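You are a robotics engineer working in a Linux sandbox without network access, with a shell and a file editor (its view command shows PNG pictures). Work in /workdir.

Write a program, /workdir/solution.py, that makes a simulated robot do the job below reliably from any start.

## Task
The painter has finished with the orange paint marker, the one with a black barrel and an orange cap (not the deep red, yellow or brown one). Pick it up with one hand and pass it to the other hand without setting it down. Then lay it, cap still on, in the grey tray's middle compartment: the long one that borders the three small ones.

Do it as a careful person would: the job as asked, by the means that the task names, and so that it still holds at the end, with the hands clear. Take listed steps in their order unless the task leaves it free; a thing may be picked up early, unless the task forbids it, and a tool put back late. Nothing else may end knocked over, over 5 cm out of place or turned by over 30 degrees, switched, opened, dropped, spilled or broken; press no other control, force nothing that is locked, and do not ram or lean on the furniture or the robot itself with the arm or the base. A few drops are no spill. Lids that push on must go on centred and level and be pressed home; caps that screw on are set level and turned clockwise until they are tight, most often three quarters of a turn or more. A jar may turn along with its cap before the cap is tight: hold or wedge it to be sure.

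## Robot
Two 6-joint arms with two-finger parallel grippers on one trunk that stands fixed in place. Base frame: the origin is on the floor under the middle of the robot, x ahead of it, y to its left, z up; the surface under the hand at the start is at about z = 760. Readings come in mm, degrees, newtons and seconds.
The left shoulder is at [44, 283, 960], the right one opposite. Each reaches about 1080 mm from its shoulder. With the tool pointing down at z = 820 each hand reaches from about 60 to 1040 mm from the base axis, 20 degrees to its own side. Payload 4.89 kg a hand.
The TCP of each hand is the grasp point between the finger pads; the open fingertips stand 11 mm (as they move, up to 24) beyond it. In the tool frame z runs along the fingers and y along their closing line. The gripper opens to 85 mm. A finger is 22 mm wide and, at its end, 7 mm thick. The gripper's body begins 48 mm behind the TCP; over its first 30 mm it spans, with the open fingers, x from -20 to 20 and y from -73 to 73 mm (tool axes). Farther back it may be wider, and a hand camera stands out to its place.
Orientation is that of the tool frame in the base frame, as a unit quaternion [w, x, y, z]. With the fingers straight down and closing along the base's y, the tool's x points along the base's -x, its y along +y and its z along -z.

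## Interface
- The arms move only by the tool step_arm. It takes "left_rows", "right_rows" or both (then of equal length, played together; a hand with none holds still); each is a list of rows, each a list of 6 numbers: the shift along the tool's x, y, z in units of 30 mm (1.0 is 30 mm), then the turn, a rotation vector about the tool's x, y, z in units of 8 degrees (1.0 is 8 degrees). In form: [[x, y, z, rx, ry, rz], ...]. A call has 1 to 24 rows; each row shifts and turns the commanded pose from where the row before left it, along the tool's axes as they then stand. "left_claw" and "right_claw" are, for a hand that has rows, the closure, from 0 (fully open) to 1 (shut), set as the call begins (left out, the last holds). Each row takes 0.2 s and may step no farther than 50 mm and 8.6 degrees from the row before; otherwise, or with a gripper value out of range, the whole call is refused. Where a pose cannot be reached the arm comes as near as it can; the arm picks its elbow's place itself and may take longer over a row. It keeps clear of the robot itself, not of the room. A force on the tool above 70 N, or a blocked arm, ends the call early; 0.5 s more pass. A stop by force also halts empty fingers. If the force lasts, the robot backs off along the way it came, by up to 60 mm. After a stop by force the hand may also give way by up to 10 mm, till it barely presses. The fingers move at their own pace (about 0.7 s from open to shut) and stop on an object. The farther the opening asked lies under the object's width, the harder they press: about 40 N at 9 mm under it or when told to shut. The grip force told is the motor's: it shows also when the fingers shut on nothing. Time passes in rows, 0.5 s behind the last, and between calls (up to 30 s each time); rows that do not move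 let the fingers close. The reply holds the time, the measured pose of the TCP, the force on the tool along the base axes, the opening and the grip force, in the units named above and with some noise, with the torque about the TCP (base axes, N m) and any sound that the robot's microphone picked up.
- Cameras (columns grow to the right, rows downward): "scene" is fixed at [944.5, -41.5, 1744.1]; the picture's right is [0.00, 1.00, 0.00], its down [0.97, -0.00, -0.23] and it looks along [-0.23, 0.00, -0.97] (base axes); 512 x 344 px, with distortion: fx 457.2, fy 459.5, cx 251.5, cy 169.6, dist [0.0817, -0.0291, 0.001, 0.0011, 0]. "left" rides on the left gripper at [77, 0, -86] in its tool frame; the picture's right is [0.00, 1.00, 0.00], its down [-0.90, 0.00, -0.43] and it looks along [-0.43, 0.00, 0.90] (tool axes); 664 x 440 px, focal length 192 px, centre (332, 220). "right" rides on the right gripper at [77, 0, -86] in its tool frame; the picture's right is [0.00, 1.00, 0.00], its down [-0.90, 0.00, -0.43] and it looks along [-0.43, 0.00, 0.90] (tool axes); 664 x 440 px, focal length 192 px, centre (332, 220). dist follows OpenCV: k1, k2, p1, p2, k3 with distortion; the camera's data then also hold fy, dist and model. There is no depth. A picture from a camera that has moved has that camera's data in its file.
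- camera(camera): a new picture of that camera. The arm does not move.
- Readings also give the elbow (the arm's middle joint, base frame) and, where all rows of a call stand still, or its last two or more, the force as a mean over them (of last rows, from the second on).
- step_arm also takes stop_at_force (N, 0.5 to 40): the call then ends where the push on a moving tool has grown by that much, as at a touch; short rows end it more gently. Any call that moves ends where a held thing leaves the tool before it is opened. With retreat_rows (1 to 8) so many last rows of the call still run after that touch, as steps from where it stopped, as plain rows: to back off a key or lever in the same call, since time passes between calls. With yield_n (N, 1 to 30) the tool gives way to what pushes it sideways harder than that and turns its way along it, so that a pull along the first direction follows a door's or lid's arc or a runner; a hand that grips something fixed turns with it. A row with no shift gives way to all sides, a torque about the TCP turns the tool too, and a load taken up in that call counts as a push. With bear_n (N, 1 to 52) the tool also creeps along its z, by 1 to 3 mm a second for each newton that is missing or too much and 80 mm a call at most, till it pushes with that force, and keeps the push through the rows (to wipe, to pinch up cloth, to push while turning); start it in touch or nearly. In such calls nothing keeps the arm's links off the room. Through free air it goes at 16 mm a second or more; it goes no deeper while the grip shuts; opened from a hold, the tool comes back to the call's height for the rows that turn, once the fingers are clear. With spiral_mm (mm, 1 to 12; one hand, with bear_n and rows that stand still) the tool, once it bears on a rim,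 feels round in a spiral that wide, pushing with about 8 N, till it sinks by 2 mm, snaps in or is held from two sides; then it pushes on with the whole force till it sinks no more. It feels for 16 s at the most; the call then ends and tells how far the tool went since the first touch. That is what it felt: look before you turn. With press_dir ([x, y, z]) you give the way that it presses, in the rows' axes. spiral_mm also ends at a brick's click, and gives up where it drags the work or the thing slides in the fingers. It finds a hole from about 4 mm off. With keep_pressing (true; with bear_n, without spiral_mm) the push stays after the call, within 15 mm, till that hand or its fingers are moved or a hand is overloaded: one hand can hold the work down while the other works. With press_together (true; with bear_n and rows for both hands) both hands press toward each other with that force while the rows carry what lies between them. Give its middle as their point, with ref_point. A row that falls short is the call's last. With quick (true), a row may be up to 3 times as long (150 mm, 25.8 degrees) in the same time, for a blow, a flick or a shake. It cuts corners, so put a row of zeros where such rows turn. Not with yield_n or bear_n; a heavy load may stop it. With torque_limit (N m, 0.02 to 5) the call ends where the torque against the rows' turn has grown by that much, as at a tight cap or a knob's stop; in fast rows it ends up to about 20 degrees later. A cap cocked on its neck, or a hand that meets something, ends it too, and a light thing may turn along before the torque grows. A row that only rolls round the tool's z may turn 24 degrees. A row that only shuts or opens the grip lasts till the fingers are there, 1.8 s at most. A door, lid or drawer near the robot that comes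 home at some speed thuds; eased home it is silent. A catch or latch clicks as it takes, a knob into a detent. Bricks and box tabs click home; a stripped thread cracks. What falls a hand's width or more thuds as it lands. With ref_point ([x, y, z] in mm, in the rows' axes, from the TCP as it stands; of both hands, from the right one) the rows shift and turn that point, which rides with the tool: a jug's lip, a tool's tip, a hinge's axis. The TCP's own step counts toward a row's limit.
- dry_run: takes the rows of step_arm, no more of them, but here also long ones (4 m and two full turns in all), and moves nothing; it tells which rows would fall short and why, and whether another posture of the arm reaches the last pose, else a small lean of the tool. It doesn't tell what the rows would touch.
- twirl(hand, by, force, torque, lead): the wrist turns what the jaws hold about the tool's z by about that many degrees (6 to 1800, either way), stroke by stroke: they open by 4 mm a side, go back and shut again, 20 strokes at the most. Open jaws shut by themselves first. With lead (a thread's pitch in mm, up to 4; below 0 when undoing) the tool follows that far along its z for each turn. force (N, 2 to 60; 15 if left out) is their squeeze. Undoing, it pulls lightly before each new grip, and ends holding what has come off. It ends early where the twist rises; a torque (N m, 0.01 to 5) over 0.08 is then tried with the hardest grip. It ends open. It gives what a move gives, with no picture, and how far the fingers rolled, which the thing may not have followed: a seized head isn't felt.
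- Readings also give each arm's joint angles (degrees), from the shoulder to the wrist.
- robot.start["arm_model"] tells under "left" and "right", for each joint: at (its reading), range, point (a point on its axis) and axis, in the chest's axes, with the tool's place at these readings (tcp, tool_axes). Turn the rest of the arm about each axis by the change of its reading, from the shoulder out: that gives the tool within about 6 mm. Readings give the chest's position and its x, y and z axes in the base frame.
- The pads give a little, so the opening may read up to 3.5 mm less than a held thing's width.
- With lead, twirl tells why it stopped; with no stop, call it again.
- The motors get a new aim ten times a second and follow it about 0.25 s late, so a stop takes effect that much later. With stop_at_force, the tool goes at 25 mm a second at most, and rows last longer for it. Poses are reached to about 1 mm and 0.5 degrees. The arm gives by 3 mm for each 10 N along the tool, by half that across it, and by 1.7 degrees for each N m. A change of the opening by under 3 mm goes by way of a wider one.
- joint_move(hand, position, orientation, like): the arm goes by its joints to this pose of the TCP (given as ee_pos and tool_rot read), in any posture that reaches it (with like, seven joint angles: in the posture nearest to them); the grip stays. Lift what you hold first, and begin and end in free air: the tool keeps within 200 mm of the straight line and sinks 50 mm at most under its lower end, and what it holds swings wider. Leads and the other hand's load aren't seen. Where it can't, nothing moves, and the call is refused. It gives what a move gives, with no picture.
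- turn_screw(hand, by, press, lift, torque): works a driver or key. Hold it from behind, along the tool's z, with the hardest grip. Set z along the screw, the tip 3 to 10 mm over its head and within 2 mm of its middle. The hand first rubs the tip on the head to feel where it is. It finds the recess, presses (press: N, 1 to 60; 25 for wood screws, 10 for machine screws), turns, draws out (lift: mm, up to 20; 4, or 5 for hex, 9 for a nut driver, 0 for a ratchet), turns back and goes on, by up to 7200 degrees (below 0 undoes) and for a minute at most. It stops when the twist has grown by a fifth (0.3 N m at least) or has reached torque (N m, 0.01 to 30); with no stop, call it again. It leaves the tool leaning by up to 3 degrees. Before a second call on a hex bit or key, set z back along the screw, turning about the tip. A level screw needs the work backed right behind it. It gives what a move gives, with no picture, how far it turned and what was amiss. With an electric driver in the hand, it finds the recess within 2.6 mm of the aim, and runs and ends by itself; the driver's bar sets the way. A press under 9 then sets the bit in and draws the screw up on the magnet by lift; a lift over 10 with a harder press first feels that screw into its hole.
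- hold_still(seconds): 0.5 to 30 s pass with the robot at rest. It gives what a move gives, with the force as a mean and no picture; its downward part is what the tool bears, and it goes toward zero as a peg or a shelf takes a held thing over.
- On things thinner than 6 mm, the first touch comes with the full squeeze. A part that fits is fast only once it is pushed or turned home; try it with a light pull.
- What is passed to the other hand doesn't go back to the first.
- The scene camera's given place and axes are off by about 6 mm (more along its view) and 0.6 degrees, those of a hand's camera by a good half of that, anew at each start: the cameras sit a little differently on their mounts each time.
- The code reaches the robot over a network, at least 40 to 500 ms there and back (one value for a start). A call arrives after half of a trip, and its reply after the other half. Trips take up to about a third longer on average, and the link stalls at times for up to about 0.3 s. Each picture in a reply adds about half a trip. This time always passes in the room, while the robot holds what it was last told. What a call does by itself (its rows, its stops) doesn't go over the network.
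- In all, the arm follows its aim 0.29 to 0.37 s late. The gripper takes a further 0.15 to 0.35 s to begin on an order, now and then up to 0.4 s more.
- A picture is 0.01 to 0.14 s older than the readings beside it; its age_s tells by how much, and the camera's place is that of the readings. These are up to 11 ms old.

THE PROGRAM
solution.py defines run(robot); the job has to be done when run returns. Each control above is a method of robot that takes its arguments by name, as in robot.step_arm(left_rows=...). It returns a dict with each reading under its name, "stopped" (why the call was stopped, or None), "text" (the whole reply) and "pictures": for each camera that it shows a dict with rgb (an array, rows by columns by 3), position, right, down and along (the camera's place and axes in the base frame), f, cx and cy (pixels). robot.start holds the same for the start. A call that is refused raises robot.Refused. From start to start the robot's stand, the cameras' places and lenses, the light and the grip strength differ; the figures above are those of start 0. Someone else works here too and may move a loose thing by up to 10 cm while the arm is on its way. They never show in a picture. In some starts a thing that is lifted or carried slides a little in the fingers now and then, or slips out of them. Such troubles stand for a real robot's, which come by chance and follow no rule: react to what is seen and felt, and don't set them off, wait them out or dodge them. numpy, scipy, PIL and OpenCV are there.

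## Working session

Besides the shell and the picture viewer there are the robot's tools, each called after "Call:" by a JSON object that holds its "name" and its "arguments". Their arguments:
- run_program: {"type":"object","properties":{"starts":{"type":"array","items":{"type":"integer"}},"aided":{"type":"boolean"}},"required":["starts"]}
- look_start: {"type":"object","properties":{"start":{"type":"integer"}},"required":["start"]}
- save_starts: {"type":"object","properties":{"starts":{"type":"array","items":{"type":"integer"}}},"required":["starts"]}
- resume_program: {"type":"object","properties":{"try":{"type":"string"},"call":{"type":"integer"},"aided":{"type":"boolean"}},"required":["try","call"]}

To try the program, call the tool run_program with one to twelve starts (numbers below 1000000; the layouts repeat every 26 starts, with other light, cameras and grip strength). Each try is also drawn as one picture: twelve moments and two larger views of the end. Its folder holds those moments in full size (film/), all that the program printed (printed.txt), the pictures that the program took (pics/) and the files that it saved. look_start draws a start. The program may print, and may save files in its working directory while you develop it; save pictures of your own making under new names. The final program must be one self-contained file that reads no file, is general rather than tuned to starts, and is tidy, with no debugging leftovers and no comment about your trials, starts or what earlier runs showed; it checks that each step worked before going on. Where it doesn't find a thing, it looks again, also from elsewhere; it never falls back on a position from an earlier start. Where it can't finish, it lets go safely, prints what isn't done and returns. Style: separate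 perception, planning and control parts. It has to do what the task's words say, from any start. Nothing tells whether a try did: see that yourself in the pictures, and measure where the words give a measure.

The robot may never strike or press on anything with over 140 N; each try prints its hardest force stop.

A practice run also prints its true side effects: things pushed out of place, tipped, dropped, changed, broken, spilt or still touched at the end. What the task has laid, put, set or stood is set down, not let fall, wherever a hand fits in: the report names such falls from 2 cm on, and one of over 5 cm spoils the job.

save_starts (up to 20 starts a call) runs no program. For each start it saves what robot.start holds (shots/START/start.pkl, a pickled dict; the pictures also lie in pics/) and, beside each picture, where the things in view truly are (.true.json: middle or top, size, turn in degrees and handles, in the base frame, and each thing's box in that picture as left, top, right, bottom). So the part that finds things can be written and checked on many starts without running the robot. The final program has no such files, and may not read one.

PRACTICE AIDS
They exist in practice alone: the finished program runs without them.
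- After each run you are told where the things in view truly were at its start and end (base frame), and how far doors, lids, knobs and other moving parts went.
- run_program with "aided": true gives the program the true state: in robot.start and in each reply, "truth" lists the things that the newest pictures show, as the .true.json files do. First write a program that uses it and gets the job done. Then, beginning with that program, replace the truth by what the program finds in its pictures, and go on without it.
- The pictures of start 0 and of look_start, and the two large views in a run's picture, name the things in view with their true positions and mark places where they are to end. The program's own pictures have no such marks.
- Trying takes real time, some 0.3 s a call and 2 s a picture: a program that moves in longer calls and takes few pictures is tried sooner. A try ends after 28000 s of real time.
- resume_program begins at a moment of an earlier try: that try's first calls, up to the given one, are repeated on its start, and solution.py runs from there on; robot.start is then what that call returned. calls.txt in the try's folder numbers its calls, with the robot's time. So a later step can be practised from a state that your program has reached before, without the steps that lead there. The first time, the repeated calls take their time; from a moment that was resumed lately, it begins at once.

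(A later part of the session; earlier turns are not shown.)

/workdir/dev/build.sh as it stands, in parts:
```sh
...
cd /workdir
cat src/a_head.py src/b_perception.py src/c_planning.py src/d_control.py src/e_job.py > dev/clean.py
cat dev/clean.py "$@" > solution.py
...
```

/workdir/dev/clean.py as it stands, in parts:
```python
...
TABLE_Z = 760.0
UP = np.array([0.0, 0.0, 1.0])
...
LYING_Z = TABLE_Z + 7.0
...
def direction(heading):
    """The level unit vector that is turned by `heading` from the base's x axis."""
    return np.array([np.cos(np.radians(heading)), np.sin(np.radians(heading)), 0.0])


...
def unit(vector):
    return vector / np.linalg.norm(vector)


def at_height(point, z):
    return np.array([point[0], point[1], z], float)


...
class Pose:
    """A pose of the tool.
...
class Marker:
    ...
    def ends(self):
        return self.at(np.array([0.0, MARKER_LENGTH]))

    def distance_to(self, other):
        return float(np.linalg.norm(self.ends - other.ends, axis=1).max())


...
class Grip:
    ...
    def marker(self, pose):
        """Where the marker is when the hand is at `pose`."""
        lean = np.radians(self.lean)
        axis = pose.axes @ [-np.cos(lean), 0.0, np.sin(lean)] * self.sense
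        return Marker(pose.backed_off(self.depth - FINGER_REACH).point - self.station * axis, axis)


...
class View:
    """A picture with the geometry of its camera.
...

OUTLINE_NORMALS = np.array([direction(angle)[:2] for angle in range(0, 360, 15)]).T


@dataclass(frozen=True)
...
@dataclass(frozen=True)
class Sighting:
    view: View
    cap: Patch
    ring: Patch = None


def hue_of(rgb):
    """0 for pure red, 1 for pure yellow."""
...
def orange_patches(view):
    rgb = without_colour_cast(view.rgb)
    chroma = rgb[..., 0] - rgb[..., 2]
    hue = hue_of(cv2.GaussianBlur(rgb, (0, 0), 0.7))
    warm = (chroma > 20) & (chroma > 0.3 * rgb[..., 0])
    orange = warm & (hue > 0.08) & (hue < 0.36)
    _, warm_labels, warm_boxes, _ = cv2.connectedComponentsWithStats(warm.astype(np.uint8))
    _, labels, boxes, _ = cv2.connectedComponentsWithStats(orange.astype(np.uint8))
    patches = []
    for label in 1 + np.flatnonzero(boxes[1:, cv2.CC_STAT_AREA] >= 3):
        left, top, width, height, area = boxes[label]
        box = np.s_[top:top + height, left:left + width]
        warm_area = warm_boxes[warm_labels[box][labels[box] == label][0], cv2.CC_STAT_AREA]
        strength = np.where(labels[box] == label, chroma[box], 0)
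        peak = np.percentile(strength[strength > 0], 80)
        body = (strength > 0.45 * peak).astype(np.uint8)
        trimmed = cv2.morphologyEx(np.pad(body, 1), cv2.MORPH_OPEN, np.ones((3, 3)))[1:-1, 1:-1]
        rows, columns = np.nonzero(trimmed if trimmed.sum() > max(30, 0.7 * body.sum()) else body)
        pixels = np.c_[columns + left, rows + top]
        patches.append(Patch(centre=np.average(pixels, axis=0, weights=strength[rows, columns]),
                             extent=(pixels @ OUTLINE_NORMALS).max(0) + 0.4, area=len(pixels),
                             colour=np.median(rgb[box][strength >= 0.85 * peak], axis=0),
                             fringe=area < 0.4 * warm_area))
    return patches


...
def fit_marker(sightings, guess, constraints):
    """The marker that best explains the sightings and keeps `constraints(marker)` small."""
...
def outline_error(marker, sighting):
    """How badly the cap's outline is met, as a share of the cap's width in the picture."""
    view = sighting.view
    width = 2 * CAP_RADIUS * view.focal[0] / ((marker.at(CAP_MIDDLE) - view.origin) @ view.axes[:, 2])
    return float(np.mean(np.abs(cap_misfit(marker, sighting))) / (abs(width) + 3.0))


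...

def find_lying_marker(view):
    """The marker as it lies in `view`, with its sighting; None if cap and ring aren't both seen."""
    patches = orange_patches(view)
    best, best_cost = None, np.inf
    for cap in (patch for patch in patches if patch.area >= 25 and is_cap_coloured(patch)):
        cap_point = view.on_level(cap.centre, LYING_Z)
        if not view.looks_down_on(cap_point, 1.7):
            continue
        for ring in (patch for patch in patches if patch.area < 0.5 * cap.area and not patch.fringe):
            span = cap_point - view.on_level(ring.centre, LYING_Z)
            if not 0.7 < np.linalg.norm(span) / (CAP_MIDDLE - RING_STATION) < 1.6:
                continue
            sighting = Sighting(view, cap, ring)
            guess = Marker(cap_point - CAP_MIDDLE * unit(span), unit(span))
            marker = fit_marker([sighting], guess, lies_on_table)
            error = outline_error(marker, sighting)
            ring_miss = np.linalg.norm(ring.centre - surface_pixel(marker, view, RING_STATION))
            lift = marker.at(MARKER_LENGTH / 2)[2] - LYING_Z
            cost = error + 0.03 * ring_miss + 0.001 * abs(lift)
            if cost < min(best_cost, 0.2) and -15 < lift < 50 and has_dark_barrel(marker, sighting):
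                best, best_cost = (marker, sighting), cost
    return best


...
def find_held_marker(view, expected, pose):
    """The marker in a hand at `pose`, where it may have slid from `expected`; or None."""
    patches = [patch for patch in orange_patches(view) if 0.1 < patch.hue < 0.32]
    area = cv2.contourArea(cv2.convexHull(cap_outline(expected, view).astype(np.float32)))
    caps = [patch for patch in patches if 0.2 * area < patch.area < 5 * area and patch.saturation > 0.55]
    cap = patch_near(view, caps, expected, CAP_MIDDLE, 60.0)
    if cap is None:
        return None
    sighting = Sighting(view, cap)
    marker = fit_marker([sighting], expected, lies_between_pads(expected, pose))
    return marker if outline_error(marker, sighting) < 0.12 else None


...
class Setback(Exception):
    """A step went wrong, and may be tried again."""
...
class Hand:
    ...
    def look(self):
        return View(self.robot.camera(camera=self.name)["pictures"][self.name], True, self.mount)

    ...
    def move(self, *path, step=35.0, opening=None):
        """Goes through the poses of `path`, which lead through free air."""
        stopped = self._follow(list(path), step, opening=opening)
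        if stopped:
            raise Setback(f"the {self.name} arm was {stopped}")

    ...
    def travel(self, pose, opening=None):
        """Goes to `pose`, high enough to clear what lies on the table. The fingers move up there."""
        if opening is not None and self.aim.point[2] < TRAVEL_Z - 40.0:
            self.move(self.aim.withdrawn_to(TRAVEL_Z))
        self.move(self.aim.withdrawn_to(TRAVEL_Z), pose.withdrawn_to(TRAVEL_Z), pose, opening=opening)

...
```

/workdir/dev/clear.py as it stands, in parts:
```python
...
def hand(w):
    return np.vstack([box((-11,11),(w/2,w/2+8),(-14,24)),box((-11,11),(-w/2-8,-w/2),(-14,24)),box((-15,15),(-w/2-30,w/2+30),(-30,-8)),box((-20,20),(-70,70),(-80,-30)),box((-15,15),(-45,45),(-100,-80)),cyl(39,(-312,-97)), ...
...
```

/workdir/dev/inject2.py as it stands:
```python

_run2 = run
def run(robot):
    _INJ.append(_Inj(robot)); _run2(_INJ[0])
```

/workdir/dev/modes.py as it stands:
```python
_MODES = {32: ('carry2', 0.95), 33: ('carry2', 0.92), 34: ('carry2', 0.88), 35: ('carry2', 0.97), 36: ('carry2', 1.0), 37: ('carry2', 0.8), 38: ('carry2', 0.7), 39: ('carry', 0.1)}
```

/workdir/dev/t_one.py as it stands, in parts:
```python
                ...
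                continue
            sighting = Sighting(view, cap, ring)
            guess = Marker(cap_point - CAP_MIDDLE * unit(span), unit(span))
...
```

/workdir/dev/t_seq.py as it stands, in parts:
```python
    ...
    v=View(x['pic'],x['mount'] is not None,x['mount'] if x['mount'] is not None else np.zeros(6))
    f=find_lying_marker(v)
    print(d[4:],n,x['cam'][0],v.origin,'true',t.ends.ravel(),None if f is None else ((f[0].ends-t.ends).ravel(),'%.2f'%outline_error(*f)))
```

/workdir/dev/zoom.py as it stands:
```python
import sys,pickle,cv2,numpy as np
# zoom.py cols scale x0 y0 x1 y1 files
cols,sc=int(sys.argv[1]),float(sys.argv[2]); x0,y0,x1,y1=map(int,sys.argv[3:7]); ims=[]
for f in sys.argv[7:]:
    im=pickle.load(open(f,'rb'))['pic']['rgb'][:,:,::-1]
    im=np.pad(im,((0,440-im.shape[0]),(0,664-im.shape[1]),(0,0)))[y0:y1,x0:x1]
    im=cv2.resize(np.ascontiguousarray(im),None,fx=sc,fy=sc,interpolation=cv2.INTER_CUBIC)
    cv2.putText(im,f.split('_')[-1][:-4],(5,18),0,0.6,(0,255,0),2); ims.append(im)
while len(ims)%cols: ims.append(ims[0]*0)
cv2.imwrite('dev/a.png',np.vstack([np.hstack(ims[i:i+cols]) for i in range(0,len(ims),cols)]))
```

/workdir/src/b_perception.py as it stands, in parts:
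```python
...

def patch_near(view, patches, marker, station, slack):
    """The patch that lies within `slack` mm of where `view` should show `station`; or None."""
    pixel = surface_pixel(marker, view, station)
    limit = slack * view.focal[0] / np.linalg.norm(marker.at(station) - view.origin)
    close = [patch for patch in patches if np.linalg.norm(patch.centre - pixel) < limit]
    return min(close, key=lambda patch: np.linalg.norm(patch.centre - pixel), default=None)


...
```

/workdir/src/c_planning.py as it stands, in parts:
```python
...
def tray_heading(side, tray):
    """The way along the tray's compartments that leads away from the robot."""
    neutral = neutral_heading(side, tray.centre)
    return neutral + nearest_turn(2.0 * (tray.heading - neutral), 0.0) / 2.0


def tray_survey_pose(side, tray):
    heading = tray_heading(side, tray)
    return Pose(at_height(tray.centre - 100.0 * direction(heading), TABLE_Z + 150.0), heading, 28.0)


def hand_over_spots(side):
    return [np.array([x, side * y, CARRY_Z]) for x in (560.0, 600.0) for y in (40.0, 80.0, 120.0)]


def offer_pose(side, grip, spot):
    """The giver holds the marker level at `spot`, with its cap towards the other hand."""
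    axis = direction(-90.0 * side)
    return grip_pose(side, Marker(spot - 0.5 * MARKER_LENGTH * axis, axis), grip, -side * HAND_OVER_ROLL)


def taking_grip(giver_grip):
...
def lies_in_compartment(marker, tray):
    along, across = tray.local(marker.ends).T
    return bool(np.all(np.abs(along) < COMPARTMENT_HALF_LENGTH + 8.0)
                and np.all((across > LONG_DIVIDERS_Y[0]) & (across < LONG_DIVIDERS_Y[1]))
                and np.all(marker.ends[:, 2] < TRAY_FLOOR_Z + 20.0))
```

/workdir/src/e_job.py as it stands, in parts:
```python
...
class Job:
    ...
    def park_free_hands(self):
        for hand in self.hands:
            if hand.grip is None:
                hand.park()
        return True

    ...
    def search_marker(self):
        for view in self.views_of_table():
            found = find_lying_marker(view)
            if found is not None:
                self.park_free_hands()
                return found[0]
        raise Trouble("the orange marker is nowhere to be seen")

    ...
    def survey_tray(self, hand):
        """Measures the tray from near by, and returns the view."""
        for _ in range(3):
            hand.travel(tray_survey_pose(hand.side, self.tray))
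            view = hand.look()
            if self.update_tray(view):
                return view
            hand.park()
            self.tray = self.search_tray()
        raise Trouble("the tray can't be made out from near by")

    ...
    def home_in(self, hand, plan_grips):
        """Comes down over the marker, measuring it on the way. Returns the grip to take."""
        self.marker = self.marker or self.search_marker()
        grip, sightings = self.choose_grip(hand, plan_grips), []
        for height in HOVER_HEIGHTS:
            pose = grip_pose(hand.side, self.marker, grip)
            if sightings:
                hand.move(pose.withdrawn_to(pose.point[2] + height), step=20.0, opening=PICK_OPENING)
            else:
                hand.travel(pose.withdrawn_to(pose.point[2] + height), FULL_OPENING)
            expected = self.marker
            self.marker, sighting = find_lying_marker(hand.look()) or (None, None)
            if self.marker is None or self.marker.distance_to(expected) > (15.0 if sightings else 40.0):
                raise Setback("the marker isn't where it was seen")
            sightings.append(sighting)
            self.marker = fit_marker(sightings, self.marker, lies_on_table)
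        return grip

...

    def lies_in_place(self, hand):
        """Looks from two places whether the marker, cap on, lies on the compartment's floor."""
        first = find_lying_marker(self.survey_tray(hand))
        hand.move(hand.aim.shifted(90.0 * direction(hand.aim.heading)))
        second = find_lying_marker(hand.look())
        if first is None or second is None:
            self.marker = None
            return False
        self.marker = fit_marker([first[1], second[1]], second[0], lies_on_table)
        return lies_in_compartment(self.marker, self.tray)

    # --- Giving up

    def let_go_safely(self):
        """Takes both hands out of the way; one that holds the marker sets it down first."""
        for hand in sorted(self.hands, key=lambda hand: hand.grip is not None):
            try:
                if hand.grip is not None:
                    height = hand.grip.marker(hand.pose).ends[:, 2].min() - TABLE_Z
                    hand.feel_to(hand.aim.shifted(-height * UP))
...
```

View /workdir/dev/a.png

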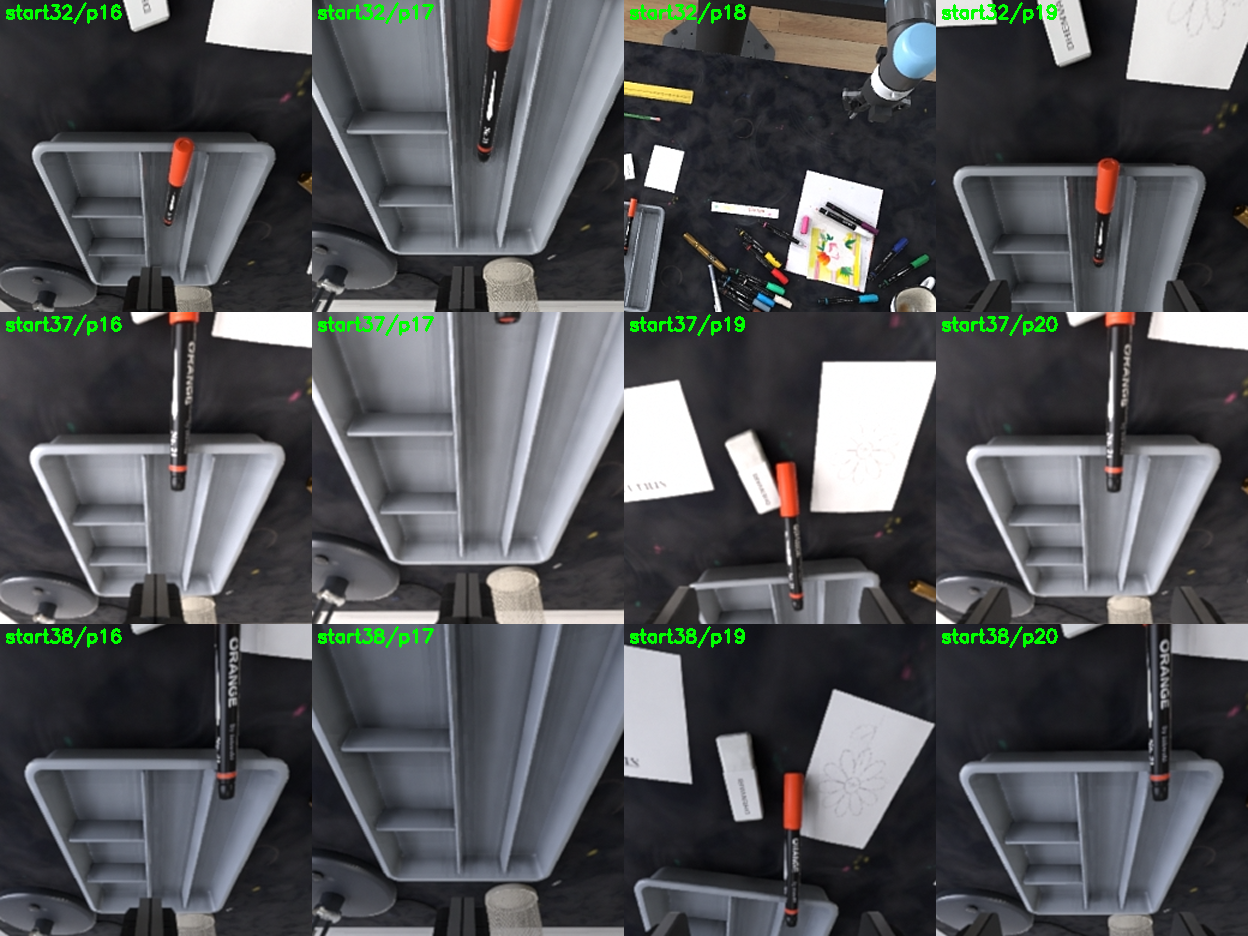

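```bash
cd /workdir && python - <<'E'
p='src/e_job.py'; s=open(p).read()
old=s[s.index('    def lies_in_place'):s.index('    # --- Giving up')]
new='''    def lies_in_place(self, hand):
        """Looks from two places whether the marker, cap on, lies on the compartment's floor."""
        views = [self.survey_tray(hand)]
        hand.move(tray_survey_poses(hand.side, self.tray)[1])
        views.append(hand.look())
        sightings = [sighting for sighting in map(sight_marker, views) if sighting is not None]
        if sightings:
            self.marker = locate_marker(sightings)
        return len(sightings) == len(views) and lies_in_compartment(self.marker, self.tray)

'''
s=s.replace(old,new)
s=s.replace("hand.travel(tray_survey_pose(hand.side, self.tray))","hand.travel(tray_survey_poses(hand.side, self.tray)[0])")
s=s.replace('''            found = find_lying_marker(view)
            if found is not None:
                self.park_free_hands()
                return found[0]
''','''            sighting = sight_marker(view)
            if sighting is not None:
                self.park_free_hands()
                return sighting.marker
''')
old=s[s.index('            expected = self.marker\n'):s.index('        return grip\n\n    def grasp')]
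new='''            expected, sighting = self.marker, sight_marker(hand.look())
            self.marker = sighting and sighting.marker
            if sighting is None or self.marker.level_distance_to(expected) > 40.0:
                raise Setback("the marker isn't where it was seen")
            sightings.append(sighting)
        together = locate_marker(sightings)
        if max(outline_error(together, sighting) for sighting in sightings) > OUTLINE_MET:
            raise Setback("the marker has moved between two looks")
        self.marker = together
'''
s=s.replace(old,new)
open(p,'w').write(s)

p='src/a_head.py'; s=open(p).read()
s=s.replace('''    def distance_to(self, other):
        return float(np.linalg.norm(self.ends - other.ends, axis=1).max())
''','''    def level_distance_to(self, other):
        return float(np.linalg.norm((self.ends - other.ends)[:, :2], axis=1).max())
''')
open(p,'w').write(s)

p='src/c_planning.py'; s=open(p).read()
old=s[s.index('def tray_survey_pose'):s.index('def hand_over_spots')]
new='''def tray_survey_poses(side, tray):
    """Two looks along the compartments, so that the dividers hide nothing on their floors."""
    heading = tray_heading(side, tray)
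    return [Pose(at_height(tray.centre - back * direction(heading), TABLE_Z + height), heading, lean)
            for back, height, lean in ((100.0, 150.0, 28.0), (35.0, 140.0, 16.0))]


'''
s=s.replace(old,new); open(p,'w').write(s)

p='src/b_perception.py'; s=open(p).read()
s=s.replace('''class Sighting:
    view: View
    cap: Patch
    ring: Patch = None
''','''class Sighting:
    """The marker's orange parts in one view, and where that view alone puts the marker."""
    view: View
    cap: Patch
    ring: Patch = None
    marker: Marker = None
''')
s=s.replace('''def find_lying_marker(view):
    """The marker as it lies in `view`, with its sighting; None if cap and ring aren't both seen."""''','''def sight_marker(view):
    """The marker as it lies in `view`; None if cap and ring aren't both seen."""''')
s=s.replace("best, best_cost = (marker, sighting), cost\n    return best\n","""best, best_cost = replace(sighting, marker=marker), cost
    return best


def locate_marker(sightings):
    \"\"\"Where the marker lies: flat on the table, unless the views agree that it is propped up.\"\"\"
    free = fit_marker(sightings, sightings[-1].marker, lambda marker: np.zeros(0))
    if len(sightings) > 1 and free.ends[:, 2].max() > LYING_Z + 18.0:
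        return free
    return fit_marker(sightings, sightings[-1].marker, lies_on_table)
""")
s=s.replace("return marker if outline_error(marker, sighting) < 0.12 else None","return marker if outline_error(marker, sighting) < OUTLINE_MET else None")
s=s.replace("OUTLINE_NORMALS = np.array([direction(angle)[:2] for angle in range(0, 360, 15)]).T\n","OUTLINE_NORMALS = np.array([direction(angle)[:2] for angle in range(0, 360, 15)]).T\nOUTLINE_MET = 0.12\n")
s=s.replace('''        box = np.s_[top:top + height, left:left + width]
''','''        if min(left, top) == 0 or left + width == rgb.shape[1] or top + height == rgb.shape[0]:
            continue
        box = np.s_[top:top + height, left:left + width]
''')
open(p,'w').write(s)
E
dev/build.sh dev/starts.py dev/modes.py dev/inject.py dev/log.py dev/inject2.py
cat > dev/t_free.py <<'E'
import pickle,sys,glob,re,numpy as np
sys.path.insert(0,'dev')
from clean import *
np.set_printoptions(suppress=True,precision=0,linewidth=200)
def load(f):
    d=pickle.load(open(f,'rb')); T=d['truth']
    b, c = np.array(T['orange paint marker']['centre']), np.array(T['orange marker cap']['centre']); a=unit(c-b)
    return View(d['pic'],True,d['mount']),Marker(b-61.5*a,a)
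errs=[]
for d in sorted(sum([glob.glob('runs/%s_*'%r) for r in sys.argv[1:]],[])):
    L=open(d+'/log.txt').read()
    for blk in re.findall(r'> home_in.*?<!? +home_in',L,re.S)[:2]+re.findall(r'> lies_in_place.*?<!? +lies_in_place',L,re.S)[:1]:
        ps=[int(x) for x in re.findall(r'cam (?:left|right) p(\d+)',blk)][-2:]
        if len(ps)<2: continue
        V=[load(d+'/p%02d.pkl'%p) for p in ps]; t=V[-1][1]
        S=[sight_marker(v) for v,_ in V]
        if None in S: print(d[5:],ps,'none',[s is None for s in S]); continue
        m=locate_marker(S); fr=fit_marker(S,S[-1].marker,lambda m:np.zeros(0))
        side=np.cross(UP,t.axis)
        e=lambda m:np.r_[(m.ends-t.ends)[:,2],(m.ends-t.ends)@side,(m.ends-t.ends)[0]@t.axis]
        oe=max(outline_error(m,s) for s in S); errs.append(oe)
        if t.ends[:,2].max()>768 or np.abs(e(m)).max()>4: print(d[5:],blk[2:6],ps,t.ends[:,2],'err',e(m),'free',e(fr),'%.3f'%oe)
        # sensitivity: the marker rolled 5 mm between the looks
print(np.percentile(np.array(errs)*1000,[50,90,100]))
E
python dev/t_free.py 013 015 016
```

```text
015_start23 home [16, 17] [766. 768.] err [ 3.  1.  0.  0. -0.] free [ 3.  1.  0.  0. -0.] 0.056
015_start24 home [18, 19] [767. 769.] err [ 0. -3.  1. -0. -3.] free [ 0. -4.  1. -0. -3.] 0.025
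015_start25 home [18, 19] [800. 768.] err [ 2. -2. -0. -1. -1.] free [ 2. -2. -0. -1. -1.] 0.024
015_start26 home [19, 20] [770. 772.] err [-2. -5.  5.  2. -6.] free [-2. -5.  5.  2. -6.] 0.080
016_start32 home [19, 20] [771. 805.] err [-1. -1.  1.  0. -2.] free [-1. -1.  1.  0. -2.] 0.021
016_start32 [16, 17] none [False, True]
016_start33 home [19, 20] [769. 807.] err [ 1. -3.  2. -1. -1.] free [ 1. -3.  2. -1. -1.] 0.015
016_start33 [16, 17] none [False, True]
016_start34 home [19, 20] [772. 815.] err [-2. -1.  0. -0.  0.] free [-2. -1.  0. -0.  0.] 0.014
016_start35 home [19, 20] [770. 772.] err [ -4. -13.   2.   3.  -9.] free [ -3. -19.   2.   3. -10.] 0.115
016_start35 [16, 17] none [True, True]
016_start36 lies [16, 17] [770. 772.] err [-1. -1.  1. -2. -1.] free [-1.  2.  1. -1. -0.] 0.093
016_start37 [16, 17] none [True, True]
016_start38 [16, 17] none [True, True]
016_start39 lies [21, 22] [771. 771.] err [-3. -2.  3.  1. -4.] free [-3. -1.  3.  1. -3.] 0.098
[ 45.  65. 115.]
```

```bash
cd /workdir && python - <<'E'
p='src/b_perception.py'; s=open(p).read()
s=s.replace("OUTLINE_MET = 0.12\n","")
s=s.replace("< OUTLINE_MET else None","< 0.12 else None")
s=s.replace('''def patch_near(''','''def explains(marker, sightings):
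    return all(outline_error(marker, sighting) < 0.18 for sighting in sightings)


def patch_near(''')
open(p,'w').write(s)
p='src/e_job.py'; s=open(p).read()
s=s.replace("if max(outline_error(together, sighting) for sighting in sightings) > OUTLINE_MET:","if not explains(together, sightings):")
open(p,'w').write(s)
E
cat > dev/modes.py <<'E'
_MODES = {32: ('carry2', 0.95), 33: ('carry2', 0.92), 37: ('carry2', 0.8), 38: ('carry2', 0.7), 35: ('carry2', 0.97), 2: ('carry2', 0.85), 3: ('carry2', 0.62)}
E
dev/build.sh dev/starts.py dev/modes.py dev/inject.py dev/log.py dev/inject2.py
```

```text
(no output)
```

Call:
{"name": "run_program", "arguments": {"starts": [32,33,37,38,35,2,3], "aided": true}}

```text
start 32: the program ran to its end; ended at 212 s after 149 calls; force stops 0; side effects: none; picture: runs/017_start32/film.png
truly, at the start (base frame, mm): orange paint marker middle [798.0, 106.0, 767.0], turned -123.0 degrees; tray top [860.0, -144.0, 764.0], turned 0.0 degrees; pink marker cap middle [728.0, 261.0, 768.0], turned 147.0 degrees; white paint marker middle [708.0, 349.0, 768.0], turned -155.0 degrees; pink paint marker middle [756.0, 211.0, 766.0], turned -110.0 degrees; plum paint marker middle [694.0, 362.0, 767.0], turned -125.0 degrees; stained backing sheet middle [726.0, 330.0, 760.0]; flower painting middle [768.0, 334.0, 762.0]; paper test strip middle [712.0, 119.0, 761.0]; white marker cap middle [725.0, 394.0, 769.0], turned -155.0 degrees; yellow paint marker middle [793.0, 156.0, 767.0], turned -123.0 degrees; plum marker cap middle [713.0, 407.0, 769.0], turned -126.0 degrees; yellow marker cap middle [820.0, 196.0, 767.0], turned -123.0 degrees; title card middle [625.0, -275.0, 762.0]; red paint marker middle [825.0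, 175.0, 767.0], turned -126.0 degrees; ink pad middle [660.0, -425.0, 768.0], turned -90.0 degrees
truly, at the end (base frame, mm): orange paint marker middle [846.0, -146.0, 771.0], turned 89.0 degrees; tray top [860.0, -144.0, 764.0], turned 0.0 degrees; drawing pencil middle [520.0, -200.0, 764.0], turned -90.0 degrees; title card middle [625.0, -275.0, 762.0]; ruler middle [450.0, -200.0, 761.0], turned -90.0 degrees; ink pad middle [660.0, -425.0, 768.0], turned -90.0 degrees; plum paint marker middle [694.0, 362.0, 767.0], turned -125.0 degrees; white paint marker middle [708.0, 349.0, 768.0], turned -155.0 degrees; eraser middle [650.0, -170.0, 766.0], turned -164.0 degrees; plum marker cap middle [713.0, 407.0, 769.0], turned -126.0 degrees; stained backing sheet middle [726.0, 330.0, 760.0]; pink marker cap middle [728.0, 261.0, 768.0], turned 147.0 degrees; white marker cap middle [725.0, 394.0, 769.0], turned -155.0 degrees; flower painting middle [768.0, 334.0, 762.0]; dark blue marker cap middle [742.0, 478.0, 767.0], turned -37.0 degrees; daisy sketch card middle [640.0, -85.0, 762.0]
truly, parts that move: desk lamp switch slides from 0 (shut) to 2 (open) mm: -0 at the start, -0 to -0 on the way, -0 at the end
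start 32 mode carry2 0.95
Trying again, as the marker slipped out of the right hand.
Trying again, as something is in the fingers' way.
Trying again, as something is in the fingers' way.
Trying again, as something is in the fingers' way.
Trying again, as something is in the fingers' way.
Done: the orange marker lies in the tray's middle compartment.
calls 146 pics 48 cpu 22 clock 211.5

start 33: the program ran to its end; ended at 238 s after 172 calls; force stops 0; side effects: none; picture: runs/017_start33/film.png
truly, at the start (base frame, mm): orange paint marker middle [848.0, 156.0, 767.0], turned -123.0 degrees; tray top [910.0, -94.0, 764.0], turned 0.0 degrees; title card middle [675.0, -225.0, 762.0]; ink pad middle [710.0, -375.0, 768.0], turned -90.0 degrees; eraser middle [700.0, -120.0, 766.0], turned -164.0 degrees; drawing pencil middle [570.0, -150.0, 764.0], turned -90.0 degrees; wooden stamp middle [835.0, -415.0, 791.0], turned -10.0 degrees; ruler middle [500.0, -150.0, 761.0], turned -90.0 degrees; paper test strip middle [762.0, 169.0, 761.0]; pink marker cap middle [778.0, 311.0, 768.0], turned 147.0 degrees; pink paint marker middle [806.0, 261.0, 766.0], turned -110.0 degrees; white paint marker middle [758.0, 399.0, 768.0], turned -155.0 degrees; daisy sketch card middle [690.0, -35.0, 762.0]; yellow paint marker middle [843.0, 206.0, 767.0], turned -123.0 degrees; plum paint marker middle [744.0, 412.0, 767.0], turned -125.0 degrees; stained backing sheet middle [776.0, 380.0, 760.0]
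truly, at the end (base frame, mm): orange paint marker middle [898.0, -95.0, 771.0], turned -89.0 degrees; tray top [911.0, -94.0, 764.0], turned 0.0 degrees; ruler middle [500.0, -150.0, 761.0], turned -90.0 degrees; ink pad middle [710.0, -375.0, 768.0], turned -90.0 degrees; drawing pencil middle [570.0, -150.0, 764.0], turned -90.0 degrees; title card middle [675.0, -225.0, 762.0]; plum paint marker middle [744.0, 412.0, 767.0], turned -125.0 degrees; white paint marker middle [758.0, 399.0, 768.0], turned -155.0 degrees; pink marker cap middle [778.0, 311.0, 768.0], turned 147.0 degrees; stained backing sheet middle [776.0, 380.0, 760.0]; eraser middle [700.0, -120.0, 766.0], turned -164.0 degrees; plum marker cap middle [763.0, 457.0, 769.0], turned -126.0 degrees; white marker cap middle [775.0, 444.0, 769.0], turned -155.0 degrees; paper test strip middle [762.0, 169.0, 761.0]; pink paint marker middle [806.0, 261.0, 766.0], turned -110.0 degrees; flower painting middle [818.0, 384.0, 762.0]
truly, parts that move: desk lamp switch slides from 0 (shut) to 2 (open) mm: -0 at the start, -0 to -0 on the way, -0 at the end
start 33 mode carry2 0.92
Trying again, as the marker slipped out of the right hand.
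Trying again, as something is in the fingers' way.
Trying again, as the marker isn't where it was seen.
Trying again, as something is in the fingers' way.
Trying again, as something is in the fingers' way.
Trying again, as something is in the fingers' way.
Trying again, as the hand doesn't get over the compartment.
Done: the orange marker lies in the tray's middle compartment.
calls 169 pics 59 cpu 31 clock 238.2

start 37: the program ran to its end; ended at 270 s after 188 calls; force stops 0; side effects: none; picture: runs/017_start37/film.png
truly, at the start (base frame, mm): orange paint marker middle [798.0, 106.0, 767.0], turned -123.0 degrees; tray top [860.0, -144.0, 764.0], turned 0.0 degrees; title card middle [625.0, -275.0, 762.0]; ink pad middle [660.0, -425.0, 768.0], turned -90.0 degrees; eraser middle [650.0, -170.0, 766.0], turned -164.0 degrees; wooden stamp middle [785.0, -465.0, 791.0], turned -10.0 degrees; drawing pencil middle [520.0, -200.0, 764.0], turned -90.0 degrees; paper test strip middle [712.0, 119.0, 761.0]; pink marker cap middle [728.0, 261.0, 768.0], turned 147.0 degrees; pink paint marker middle [756.0, 211.0, 766.0], turned -110.0 degrees; daisy sketch card middle [640.0, -85.0, 762.0]; ruler middle [450.0, -200.0, 761.0], turned -90.0 degrees; marker tray middle [860.0, -160.0, 777.0], turned 0.0 degrees; white paint marker middle [708.0, 349.0, 768.0], turned -155.0 degrees; plum paint marker middle [694.0, 362.0, 767.0], turned -125.0 degrees; yellow paint marker middle [793.0, 156.0, 767.0], turned -123.0 degrees
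truly, at the end (base frame, mm): orange paint marker middle [697.0, -144.0, 787.0], turned -96.0 degrees; tray top [860.0, -144.0, 764.0], turned 0.0 degrees; drawing pencil middle [520.0, -200.0, 764.0], turned -90.0 degrees; title card middle [625.0, -275.0, 762.0]; ruler middle [450.0, -200.0, 761.0], turned -90.0 degrees; ink pad middle [660.0, -425.0, 768.0], turned -90.0 degrees; plum paint marker middle [694.0, 362.0, 767.0], turned -125.0 degrees; white paint marker middle [708.0, 349.0, 768.0], turned -155.0 degrees; eraser middle [648.0, -171.0, 766.0], turned -164.0 degrees; stained backing sheet middle [726.0, 330.0, 760.0]; pink marker cap middle [728.0, 261.0, 768.0], turned 147.0 degrees; orange marker cap middle [653.0, -131.0, 772.0], turned -96.0 degrees; flower painting middle [768.0, 334.0, 762.0]; daisy sketch card middle [640.0, -85.0, 762.0]; pink paint marker middle [756.0, 211.0, 766.0], turned -110.0 degrees; paper test strip middle [712.0, 119.0, 761.0]
truly, parts that move: desk lamp switch slides from 0 (shut) to 2 (open) mm: -0 at the start, -0 to -0 on the way, -0 at the end
start 37 mode carry2 0.8
Trying again, as the marker slipped out of the right hand.
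Trying again, as the marker isn't where it was seen.
Trying again, as the marker isn't where it was seen.
Trying again, as the marker isn't where it was seen.
Trying again, as the marker isn't where it was seen.
Trying again, as the marker isn't where it was seen.
Trying again, as the marker isn't where it was seen.
Trying again, as the marker isn't where it was seen.
Trying again, as the marker isn't where it was seen.
Trying again, as the marker isn't where it was seen.
Trying again, as the marker isn't where it was seen.
Stopped, as 12 attempts failed. Not done: lay it in the tray, take the hands away.
calls 185 pics 71 cpu 16 clock 270.2

start 38: the program ran to its end; ended at 135 s after 87 calls; force stops 0; side effects: none; picture: runs/017_start38/film.png
truly, at the start (base frame, mm): orange paint marker middle [848.0, 156.0, 767.0], turned -123.0 degrees; tray top [910.0, -94.0, 764.0], turned 0.0 degrees; plum paint marker middle [744.0, 412.0, 767.0], turned -125.0 degrees; white paint marker middle [758.0, 399.0, 768.0], turned -155.0 degrees; pink marker cap middle [778.0, 311.0, 768.0], turned 147.0 degrees; stained backing sheet middle [776.0, 380.0, 760.0]; pink paint marker middle [806.0, 261.0, 766.0], turned -110.0 degrees; white marker cap middle [775.0, 444.0, 769.0], turned -155.0 degrees; plum marker cap middle [763.0, 457.0, 769.0], turned -126.0 degrees; drawing pencil middle [570.0, -150.0, 764.0], turned -90.0 degrees; ruler middle [500.0, -150.0, 761.0], turned -90.0 degrees; flower painting middle [818.0, 384.0, 762.0]; paper test strip middle [762.0, 169.0, 761.0]; yellow paint marker middle [843.0, 206.0, 767.0], turned -123.0 degrees; title card middle [675.0, -225.0, 762.0]; eraser middle [700.0, -120.0, 766.0], turned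 -164.0 degrees
truly, at the end (base frame, mm): orange paint marker middle [893.0, -94.0, 771.0], turned 0.0 degrees; tray top [910.0, -94.0, 764.0], turned 0.0 degrees; ruler middle [500.0, -150.0, 761.0], turned -90.0 degrees; ink pad middle [710.0, -375.0, 768.0], turned -90.0 degrees; drawing pencil middle [570.0, -150.0, 764.0], turned -90.0 degrees; title card middle [675.0, -225.0, 762.0]; plum paint marker middle [744.0, 412.0, 767.0], turned -125.0 degrees; white paint marker middle [758.0, 399.0, 768.0], turned -155.0 degrees; pink marker cap middle [778.0, 311.0, 768.0], turned 147.0 degrees; stained backing sheet middle [776.0, 380.0, 760.0]; eraser middle [700.0, -120.0, 766.0], turned -164.0 degrees; plum marker cap middle [763.0, 457.0, 769.0], turned -126.0 degrees; white marker cap middle [775.0, 444.0, 769.0], turned -155.0 degrees; paper test strip middle [762.0, 169.0, 761.0]; pink paint marker middle [806.0, 261.0, 766.0], turned -110.0 degrees; flower painting middle [818.0, 384.0, 762.0]
truly, parts that move: desk lamp switch slides from 0 (shut) to 2 (open) mm: -0 at the start, -0 to -0 on the way, -0 at the end
start 38 mode carry2 0.7
Trying again, as the marker slipped out of the right hand.
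Done: the orange marker lies in the tray's middle compartment.
calls 84 pics 25 cpu 8 clock 135.3

start 35: the program ran to its end; ended at 104 s after 59 calls; force stops 0; side effects: none; picture: runs/017_start35/film.png
truly, at the start (base frame, mm): orange paint marker middle [848.0, 106.0, 767.0], turned -123.0 degrees; tray top [910.0, -144.0, 764.0], turned 0.0 degrees; drawing pencil middle [570.0, -200.0, 764.0], turned -90.0 degrees; title card middle [675.0, -275.0, 762.0]; ruler middle [500.0, -200.0, 761.0], turned -90.0 degrees; eraser middle [700.0, -170.0, 766.0], turned -164.0 degrees; ink pad middle [710.0, -425.0, 768.0], turned -90.0 degrees; pink marker cap middle [778.0, 261.0, 768.0], turned 147.0 degrees; plum paint marker middle [744.0, 362.0, 767.0], turned -125.0 degrees; white paint marker middle [758.0, 349.0, 768.0], turned -155.0 degrees; daisy sketch card middle [690.0, -85.0, 762.0]; paper test strip middle [762.0, 119.0, 761.0]; pink paint marker middle [806.0, 211.0, 766.0], turned -110.0 degrees; stained backing sheet middle [776.0, 330.0, 760.0]; white marker cap middle [775.0, 394.0, 769.0], turned -155.0 degrees; plum marker cap middle [763.0, 407.0, 769.0], turned -126.0 degrees
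truly, at the end (base frame, mm): orange paint marker middle [870.0, -145.0, 771.0], turned -93.0 degrees; tray top [910.0, -144.0, 764.0], turned 0.0 degrees; ruler middle [500.0, -200.0, 761.0], turned -90.0 degrees; drawing pencil middle [570.0, -200.0, 764.0], turned -90.0 degrees; title card middle [675.0, -275.0, 762.0]; ink pad middle [710.0, -425.0, 768.0], turned -90.0 degrees; plum paint marker middle [744.0, 362.0, 767.0], turned -125.0 degrees; white paint marker middle [758.0, 349.0, 768.0], turned -155.0 degrees; eraser middle [700.0, -170.0, 766.0], turned -164.0 degrees; plum marker cap middle [763.0, 407.0, 769.0], turned -126.0 degrees; stained backing sheet middle [776.0, 330.0, 760.0]; pink marker cap middle [778.0, 261.0, 768.0], turned 147.0 degrees; white marker cap middle [775.0, 394.0, 769.0], turned -155.0 degrees; daisy sketch card middle [690.0, -85.0, 762.0]; flower painting middle [818.0, 334.0, 762.0]; dark blue marker cap middle [792.0, 478.0, 767.0], turned -37.0 degrees
truly, parts that move: desk lamp switch slides from 0 (shut) to 2 (open) mm: -0 at the start, -0 to -0 on the way, -0 at the end
start 35 mode carry2 0.97
Trying again, as the marker slipped out of the right hand.
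Done: the orange marker lies in the tray's middle compartment.
calls 56 pics 17 cpu 5 clock 104.2

start 2: the program ran to its end; ended at 263 s after 176 calls; force stops 0; side effects: none; picture: runs/017_start2/film.png
truly, at the start (base frame, mm): orange paint marker middle [848.0, 156.0, 767.0], turned -123.0 degrees; tray top [910.0, -94.0, 764.0], turned 0.0 degrees; plum paint marker middle [744.0, 412.0, 767.0], turned -125.0 degrees; pink marker cap middle [778.0, 311.0, 768.0], turned 147.0 degrees; white paint marker middle [758.0, 399.0, 768.0], turned -155.0 degrees; ruler middle [500.0, -150.0, 761.0], turned -90.0 degrees; drawing pencil middle [570.0, -150.0, 764.0], turned -90.0 degrees; stained backing sheet middle [776.0, 380.0, 760.0]; pink paint marker middle [806.0, 261.0, 766.0], turned -110.0 degrees; white marker cap middle [775.0, 444.0, 769.0], turned -155.0 degrees; plum marker cap middle [763.0, 457.0, 769.0], turned -126.0 degrees; paper test strip middle [762.0, 169.0, 761.0]; flower painting middle [818.0, 384.0, 762.0]; title card middle [675.0, -225.0, 762.0]; yellow paint marker middle [843.0, 206.0, 767.0], turned -123.0 degrees; eraser middle [700.0, -120.0, 766.0], turned -164.0 degrees
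truly, at the end (base frame, mm): orange paint marker middle [751.0, -91.0, 788.0], turned -102.0 degrees; tray top [910.0, -94.0, 764.0], turned 0.0 degrees; ruler middle [500.0, -150.0, 761.0], turned -90.0 degrees; ink pad middle [710.0, -375.0, 768.0], turned -90.0 degrees; drawing pencil middle [570.0, -150.0, 764.0], turned -90.0 degrees; title card middle [675.0, -225.0, 762.0]; plum paint marker middle [744.0, 412.0, 767.0], turned -125.0 degrees; white paint marker middle [758.0, 399.0, 768.0], turned -155.0 degrees; pink marker cap middle [778.0, 311.0, 768.0], turned 147.0 degrees; stained backing sheet middle [776.0, 380.0, 760.0]; eraser middle [700.0, -120.0, 766.0], turned -164.0 degrees; plum marker cap middle [763.0, 457.0, 769.0], turned -126.0 degrees; white marker cap middle [775.0, 444.0, 769.0], turned -155.0 degrees; paper test strip middle [762.0, 169.0, 761.0]; pink paint marker middle [806.0, 261.0, 766.0], turned -110.0 degrees; orange marker cap middle [706.0, -81.0, 772.0], turned -102.0 degrees
truly, parts that move: desk lamp switch slides from 0 (shut) to 2 (open) mm: -0 at the start, -0 to -0 on the way, -0 at the end
start 2 mode carry2 0.85
Trying again, as the marker slipped out of the right hand.
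Trying again, as the marker isn't where it was seen.
Trying again, as the marker isn't where it was seen.
Trying again, as the marker isn't where it was seen.
Trying again, as the marker isn't where it was seen.
Trying again, as the marker isn't where it was seen.
Trying again, as the marker isn't where it was seen.
Trying again, as the marker isn't where it was seen.
Trying again, as the marker isn't where it was seen.
Trying again, as the marker isn't where it was seen.
Trying again, as the marker isn't where it was seen.
Trying again, as the marker isn't where it was seen.
Stopped, as 12 attempts failed. Not done: lay it in the tray, take the hands away.
calls 173 pics 70 cpu 17 clock 263.3

start 3: the program ran to its end; ended at 137 s after 89 calls; force stops 0; side effects: none; picture: runs/017_start3/film.png
truly, at the start (base frame, mm): orange paint marker middle [898.0, 106.0, 767.0], turned -123.0 degrees; tray top [960.0, -144.0, 764.0], turned 0.0 degrees; title card middle [725.0, -275.0, 762.0]; drawing pencil middle [620.0, -200.0, 764.0], turned -90.0 degrees; ruler middle [550.0, -200.0, 761.0], turned -90.0 degrees; plum paint marker middle [794.0, 362.0, 767.0], turned -125.0 degrees; white paint marker middle [808.0, 349.0, 768.0], turned -155.0 degrees; pink marker cap middle [828.0, 261.0, 768.0], turned 147.0 degrees; ink pad middle [760.0, -425.0, 768.0], turned -90.0 degrees; eraser middle [750.0, -170.0, 766.0], turned -164.0 degrees; stained backing sheet middle [826.0, 330.0, 760.0]; plum marker cap middle [813.0, 407.0, 769.0], turned -126.0 degrees; white marker cap middle [825.0, 394.0, 769.0], turned -155.0 degrees; flower painting middle [868.0, 334.0, 762.0]; pink paint marker middle [856.0, 211.0, 766.0], turned -110.0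 degrees; daisy sketch card middle [740.0, -85.0, 762.0]
truly, at the end (base frame, mm): orange paint marker middle [943.0, -146.0, 771.0], turned -90.0 degrees; tray top [960.0, -145.0, 764.0], turned 0.0 degrees; ruler middle [550.0, -200.0, 761.0], turned -90.0 degrees; drawing pencil middle [620.0, -200.0, 764.0], turned -90.0 degrees; title card middle [725.0, -275.0, 762.0]; ink pad middle [760.0, -425.0, 768.0], turned -90.0 degrees; plum paint marker middle [794.0, 362.0, 767.0], turned -125.0 degrees; eraser middle [750.0, -170.0, 766.0], turned -164.0 degrees; white paint marker middle [808.0, 349.0, 768.0], turned -155.0 degrees; plum marker cap middle [813.0, 407.0, 769.0], turned -126.0 degrees; stained backing sheet middle [826.0, 330.0, 760.0]; pink marker cap middle [828.0, 261.0, 768.0], turned 147.0 degrees; white marker cap middle [825.0, 394.0, 769.0], turned -155.0 degrees; daisy sketch card middle [739.0, -83.0, 762.0]; flower painting middle [868.0, 334.0, 762.0]; dark blue marker cap middle [842.0, 478.0, 767.0], turned -37.0 degrees
truly, parts that move: desk lamp switch slides from 0 (shut) to 2 (open) mm: -0 at the start, -0 to -0 on the way, -0 at the end
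start 3 mode carry2 0.62
Trying again, as the marker slipped out of the right hand.
Done: the orange marker lies in the tray's middle compartment.
calls 86 pics 26 cpu 9 clock 136.9
```

```bash
cd /workdir && sed -i 's/f=find_lying_marker(v)/f=sight_marker(v); f=f and (f.marker,f)/' dev/t_seq.py && python dev/t_seq.py 18 24 017_start37 017_start2 | cut -c1-170; for s in 32 33; do echo == $s; sed -n '/INJECTED/,$p' runs/017_start$s/log.txt | grep -E "grasp|home_in |MOVED|measure_grip True|refine|lay" | grep -v "^> home" | cut -c1-150 | head -48; done
```

```text
start37 18 s [ 732.  133. 1698.] true [ 753. -160.  806.  635. -125.  766.] (array([-14., -15., -39., -16.,  -2.,   1.]), '0.06')
start37 19 r [ 585. -113.  953.] true [ 753. -160.  806.  635. -125.  766.] (array([ 3., -0., -4., -2., -1., 12.]), '0.04')
start37 20 r [ 583. -110.  901.] true [ 753. -160.  806.  635. -125.  766.] None
start37 21 r [ 656. -157.  951.] true [ 753. -160.  806.  635. -125.  766.] None
start37 22 r [ 731. -159.  962.] true [ 753. -160.  806.  635. -125.  766.] None
start37 23 s [ 732.  133. 1698.] true [ 753. -160.  806.  635. -125.  766.] (array([-14., -15., -39., -16.,  -2.,   1.]), '0.06')
start37 24 r [ 581. -115.  953.] true [ 753. -160.  806.  635. -125.  766.] (array([ 2., -0., -4., -2., -1., 13.]), '0.04')
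start2 18 s [ 898.  -23. 1749.] true [ 808. -104.  808.  688.  -77.  766.] (array([  9.,  11., -42.,   2.,  14.,  -0.]), '0.11')
start2 19 r [655. -55. 952.] true [ 808. -104.  808.  688.  -77.  766.] (array([ 3., -0., -5., -0.,  0.,  7.]), '0.05')
start2 20 r [635. -67. 894.] true [ 808. -104.  808.  688.  -77.  766.] None
start2 21 r [ 705. -112.  952.] true [ 808. -104.  808.  688.  -77.  766.] None
start2 22 r [ 780. -111.  962.] true [ 808. -104.  808.  688.  -77.  766.] None
start2 23 s [ 898.  -23. 1749.] true [ 808. -104.  808.  688.  -77.  766.] (array([  8.,  11., -42.,   2.,  14.,  -0.]), '0.11')
start2 24 r [657. -57. 952.] true [ 808. -104.  808.  688.  -77.  766.] (array([ 3., -1., -6., -0.,  1.,  7.]), '0.05')
== 32
    refine_tray 0.66 [ 860.2 -161.9  793.5] -0.75
< home_in  tail [ 862.6 -135.5  770. ] h179 sl15
> grasp right G(s72.0 -1 l12.0 d6.0)
<!  grasp Setback("something is in the fingers' way")
    refine_tray 0.67 [ 859.7 -161.9  793.5] -0.75
< home_in  tail [ 862.3 -135.   770.9] h180 sl15
> grasp right G(s72.0 -1 l32.0 d6.0)
<!  grasp Setback("something is in the fingers' way")
    refine_tray 0.66 [ 860.7 -161.4  793.5] -0.5
< home_in  tail [ 862.4 -135.7  770.3] h179 sl15
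> grasp right G(s55.0 -1 l12.0 d6.0)
<!  grasp Setback("something is in the fingers' way")
    refine_tray 0.67 [ 860.1 -161.4  793.5] -0.5
< home_in  tail [ 862.6 -135.7  770.2] h179 sl15
> grasp right G(s55.0 -1 l32.0 d6.0)
<!  grasp Setback("something is in the fingers' way")
    refine_tray 0.67 [ 860.6 -161.9  793.5] -0.75
< home_in  tail [ 863.2 -135.4  770.5] h179 sl15
> grasp right G(s110.0 -1 l12.0 d6.0)
< grasp  G(s109.7 -1 l12.0 d3.2)
< measure_grip True G(s108.4 -1 l15.5 d5.9)
< measure_grip True G(s106.6 -1 l16.1 d6.7)
    refine_tray 0.42 [ 860.1 -161.4  793.5] -0.5
    refine_tray 0.36 [ 754.1 -133.9  793.5] -90.5
    refine_tray 0.70 [ 860.1 -161.4  793.5] -0.25
< measure_grip True G(s106.6 -1 l16.7 d7.3)
    refine_tray 0.41 [ 859.6 -161.9  793.5] 0.0
    refine_tray 0.35 [ 754.2 -133.4  793.5] -91.0
    refine_tray 0.70 [ 860.1 -161.4  793.5] 0.0
< measure_grip True G(s106.4 -1 l16.7 d7.2)
    refine_tray 0.41 [ 859.6 -161.9  793.5] 0.25
    refine_tray 0.35 [ 753.6 -135.9  793.5] -90.75
    refine_tray 0.69 [ 860.1 -161.9  793.5] -0.5
< measure_grip True G(s106.4 -1 l16.5 d7.0)
    refine_tray 0.42 [ 859.6 -162.4  793.5] 0.0
    refine_tray 0.36 [ 753.6 -136.4  793.5] -90.75
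    refine_tray 0.68 [ 860.1 -161.4  793.5] -0.25
< measure_grip True G(s105.8 -1 l17.8 d8.2)
    refine_tray 0.42 [ 859.6 -162.4  793.5] 0.0
    refine_tray 0.36 [ 754.2 -133.9  793.5] -91.0
> lay right
      MOVED #140 [('orange paint marker', [846.0, -146.0, 777.0], [846.0, -146.0, 771.0]), ('orange marker cap', [798.0, -147.0, 773.0], [798.0, -147.
< lay 
    refine_tray 0.69 [ 860.1 -161.9  793.5] 0.0
== 33
    refine_tray 0.68 [ 908.5 -111.6  793.5] -0.75
< home_in  tail [909.  -92.6 770.1] h176 sl16
> grasp right G(s72.0 -1 l12.0 d6.0)
<!  grasp Setback("something is in the fingers' way")
    refine_tray 0.68 [ 908.5 -111.6  793.5] -0.75
<!  home_in Setback("the marker isn't where it was seen")
    refine_tray 0.67 [ 908.  -111.1  793.5] -0.5
< home_in  tail [909.6 -92.3 770.1] h176 sl16
> grasp right G(s72.0 -1 l32.0 d6.0)
<!  grasp Setback("something is in the fingers' way")
    refine_tray 0.68 [ 908.5 -111.1  793.5] -0.75
< home_in  tail [909.7 -92.6 770. ] h176 sl16
> grasp right G(s55.0 -1 l12.0 d6.0)
<!  grasp Setback("something is in the fingers' way")
    refine_tray 0.69 [ 909.  -111.1  793.5] -0.75
< home_in  tail [909.9 -92.  770. ] h176 sl16
> grasp right G(s55.0 -1 l32.0 d6.0)
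<!  grasp Setback("something is in the fingers' way")
    refine_tray 0.68 [ 908.5 -111.1  793.5] -0.75
< home_in  tail [909.5 -92.9 770.8] h176 sl16
> grasp right G(s110.0 -1 l12.0 d6.0)
< grasp  G(s111.0 -1 l12.2 d5.3)
< measure_grip True G(s109.6 -1 l15.7 d6.9)
< measure_grip True G(s107.5 -1 l18.6 d10.1)
    refine_tray 0.40 [ 909.  -110.1  793.5] 0.0
    refine_tray 0.37 [802.5 -86.1 793.5] -90.5
    refine_tray 0.71 [ 909.  -111.1  793.5] -0.5
< measure_grip True G(s106.9 -1 l19.2 d10.5)
    refine_tray 0.42 [ 909.1 -110.6  793.5] -0.5
    refine_tray 0.38 [802.5 -86.1 793.5] -90.75
    refine_tray 0.70 [ 909.  -111.1  793.5] -0.5
< measure_grip True G(s106.2 -1 l19.9 d10.5)
    refine_tray 0.41 [ 909.1 -110.6  793.5] -0.5
    refine_tray 0.40 [785.  -82.6 793.5] 90.0
    refine_tray 0.71 [ 909.  -111.6  793.5] -0.75
< measure_grip True G(s106.2 -1 l19.9 d10.3)
    refine_tray 0.41 [ 909.  -111.1  793.5] -0.75
    refine_tray 0.40 [802.5 -83.1 793.5] -90.0
    refine_tray 0.70 [ 908.6 -111.1  793.5] -0.5
< measure_grip True G(s106.4 -1 l19.8 d10.6)
    refine_tray 0.40 [ 909.1 -111.6  793.5] 0.25
    refine_tray 0.40 [802.6 -83.1 793.5] -90.0
    refine_tray 0.70 [ 908.6 -111.1  793.5] -0.5
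< measure_grip True G(s106.3 -1 l19.7 d10.6)
< measure_grip True G(s106.7 -1 l19.6 d10.8)
    refine_tray 0.40 [ 909.1 -110.6  793.5] -0.5
    refine_tray 0.38 [802.1 -86.1 793.5] -90.0
    refine_tray 0.70 [ 909.1 -111.6  793.5] -0.75
```

```bash
cd /workdir && python - <<'E'
import glob,re,collections,numpy as np
S=collections.defaultdict(list)
for d in glob.glob('runs/01[3-7]_*'):
    L=open(d+'/log.txt').read().split('\n'); z=None
    for i,l in enumerate(L):
        m=re.search(r'step_arm \w+ n\d+ t[\d.]+ \[[^,]+, [^,]+, ([\d.]+)\]',l)
        if m: z=float(m.group(1))
        if 'refine_tray' in l and 'refine_tray' not in L[i-1]:
            S['scene' if 'scene' in L[i-1] else 'high' if z>880 else 'low'].append(float(l.split()[1]))
for k,v in S.items(): print(k,len(v),np.percentile(v,[0,1,5,25,50,100]))
E
sed -i 's/Sighting(view, cap, ring)/Sighting(view, cap, ring)/' dev/t_one.py; python dev/t_one.py runs/017_start37/p20.pkl runs/017_start2/p20.pkl runs/017_start33/p22.pkl| cut -c1-120;  python dev/zoom.py 3 1.5 202 0 462 260 runs/017_start37/p20.pkl runs/017_start2/p20.pkl runs/017_start33/p24.pkl
```

```text
scene 52 [0.     0.2193 0.461  0.5675 0.655  0.8   ]
high 205 [0.07   0.5812 0.64   0.67   0.69   0.79  ]
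low 58 [0.09   0.2667 0.4    0.4525 0.71   0.78  ]
runs/017_start33/p22.pkl [330.97 145.7 ] [330.96 214.49] err 0.099 ring 1.13 lift 1.5 True [[28.62 29.75 19.   25.62 22.
```

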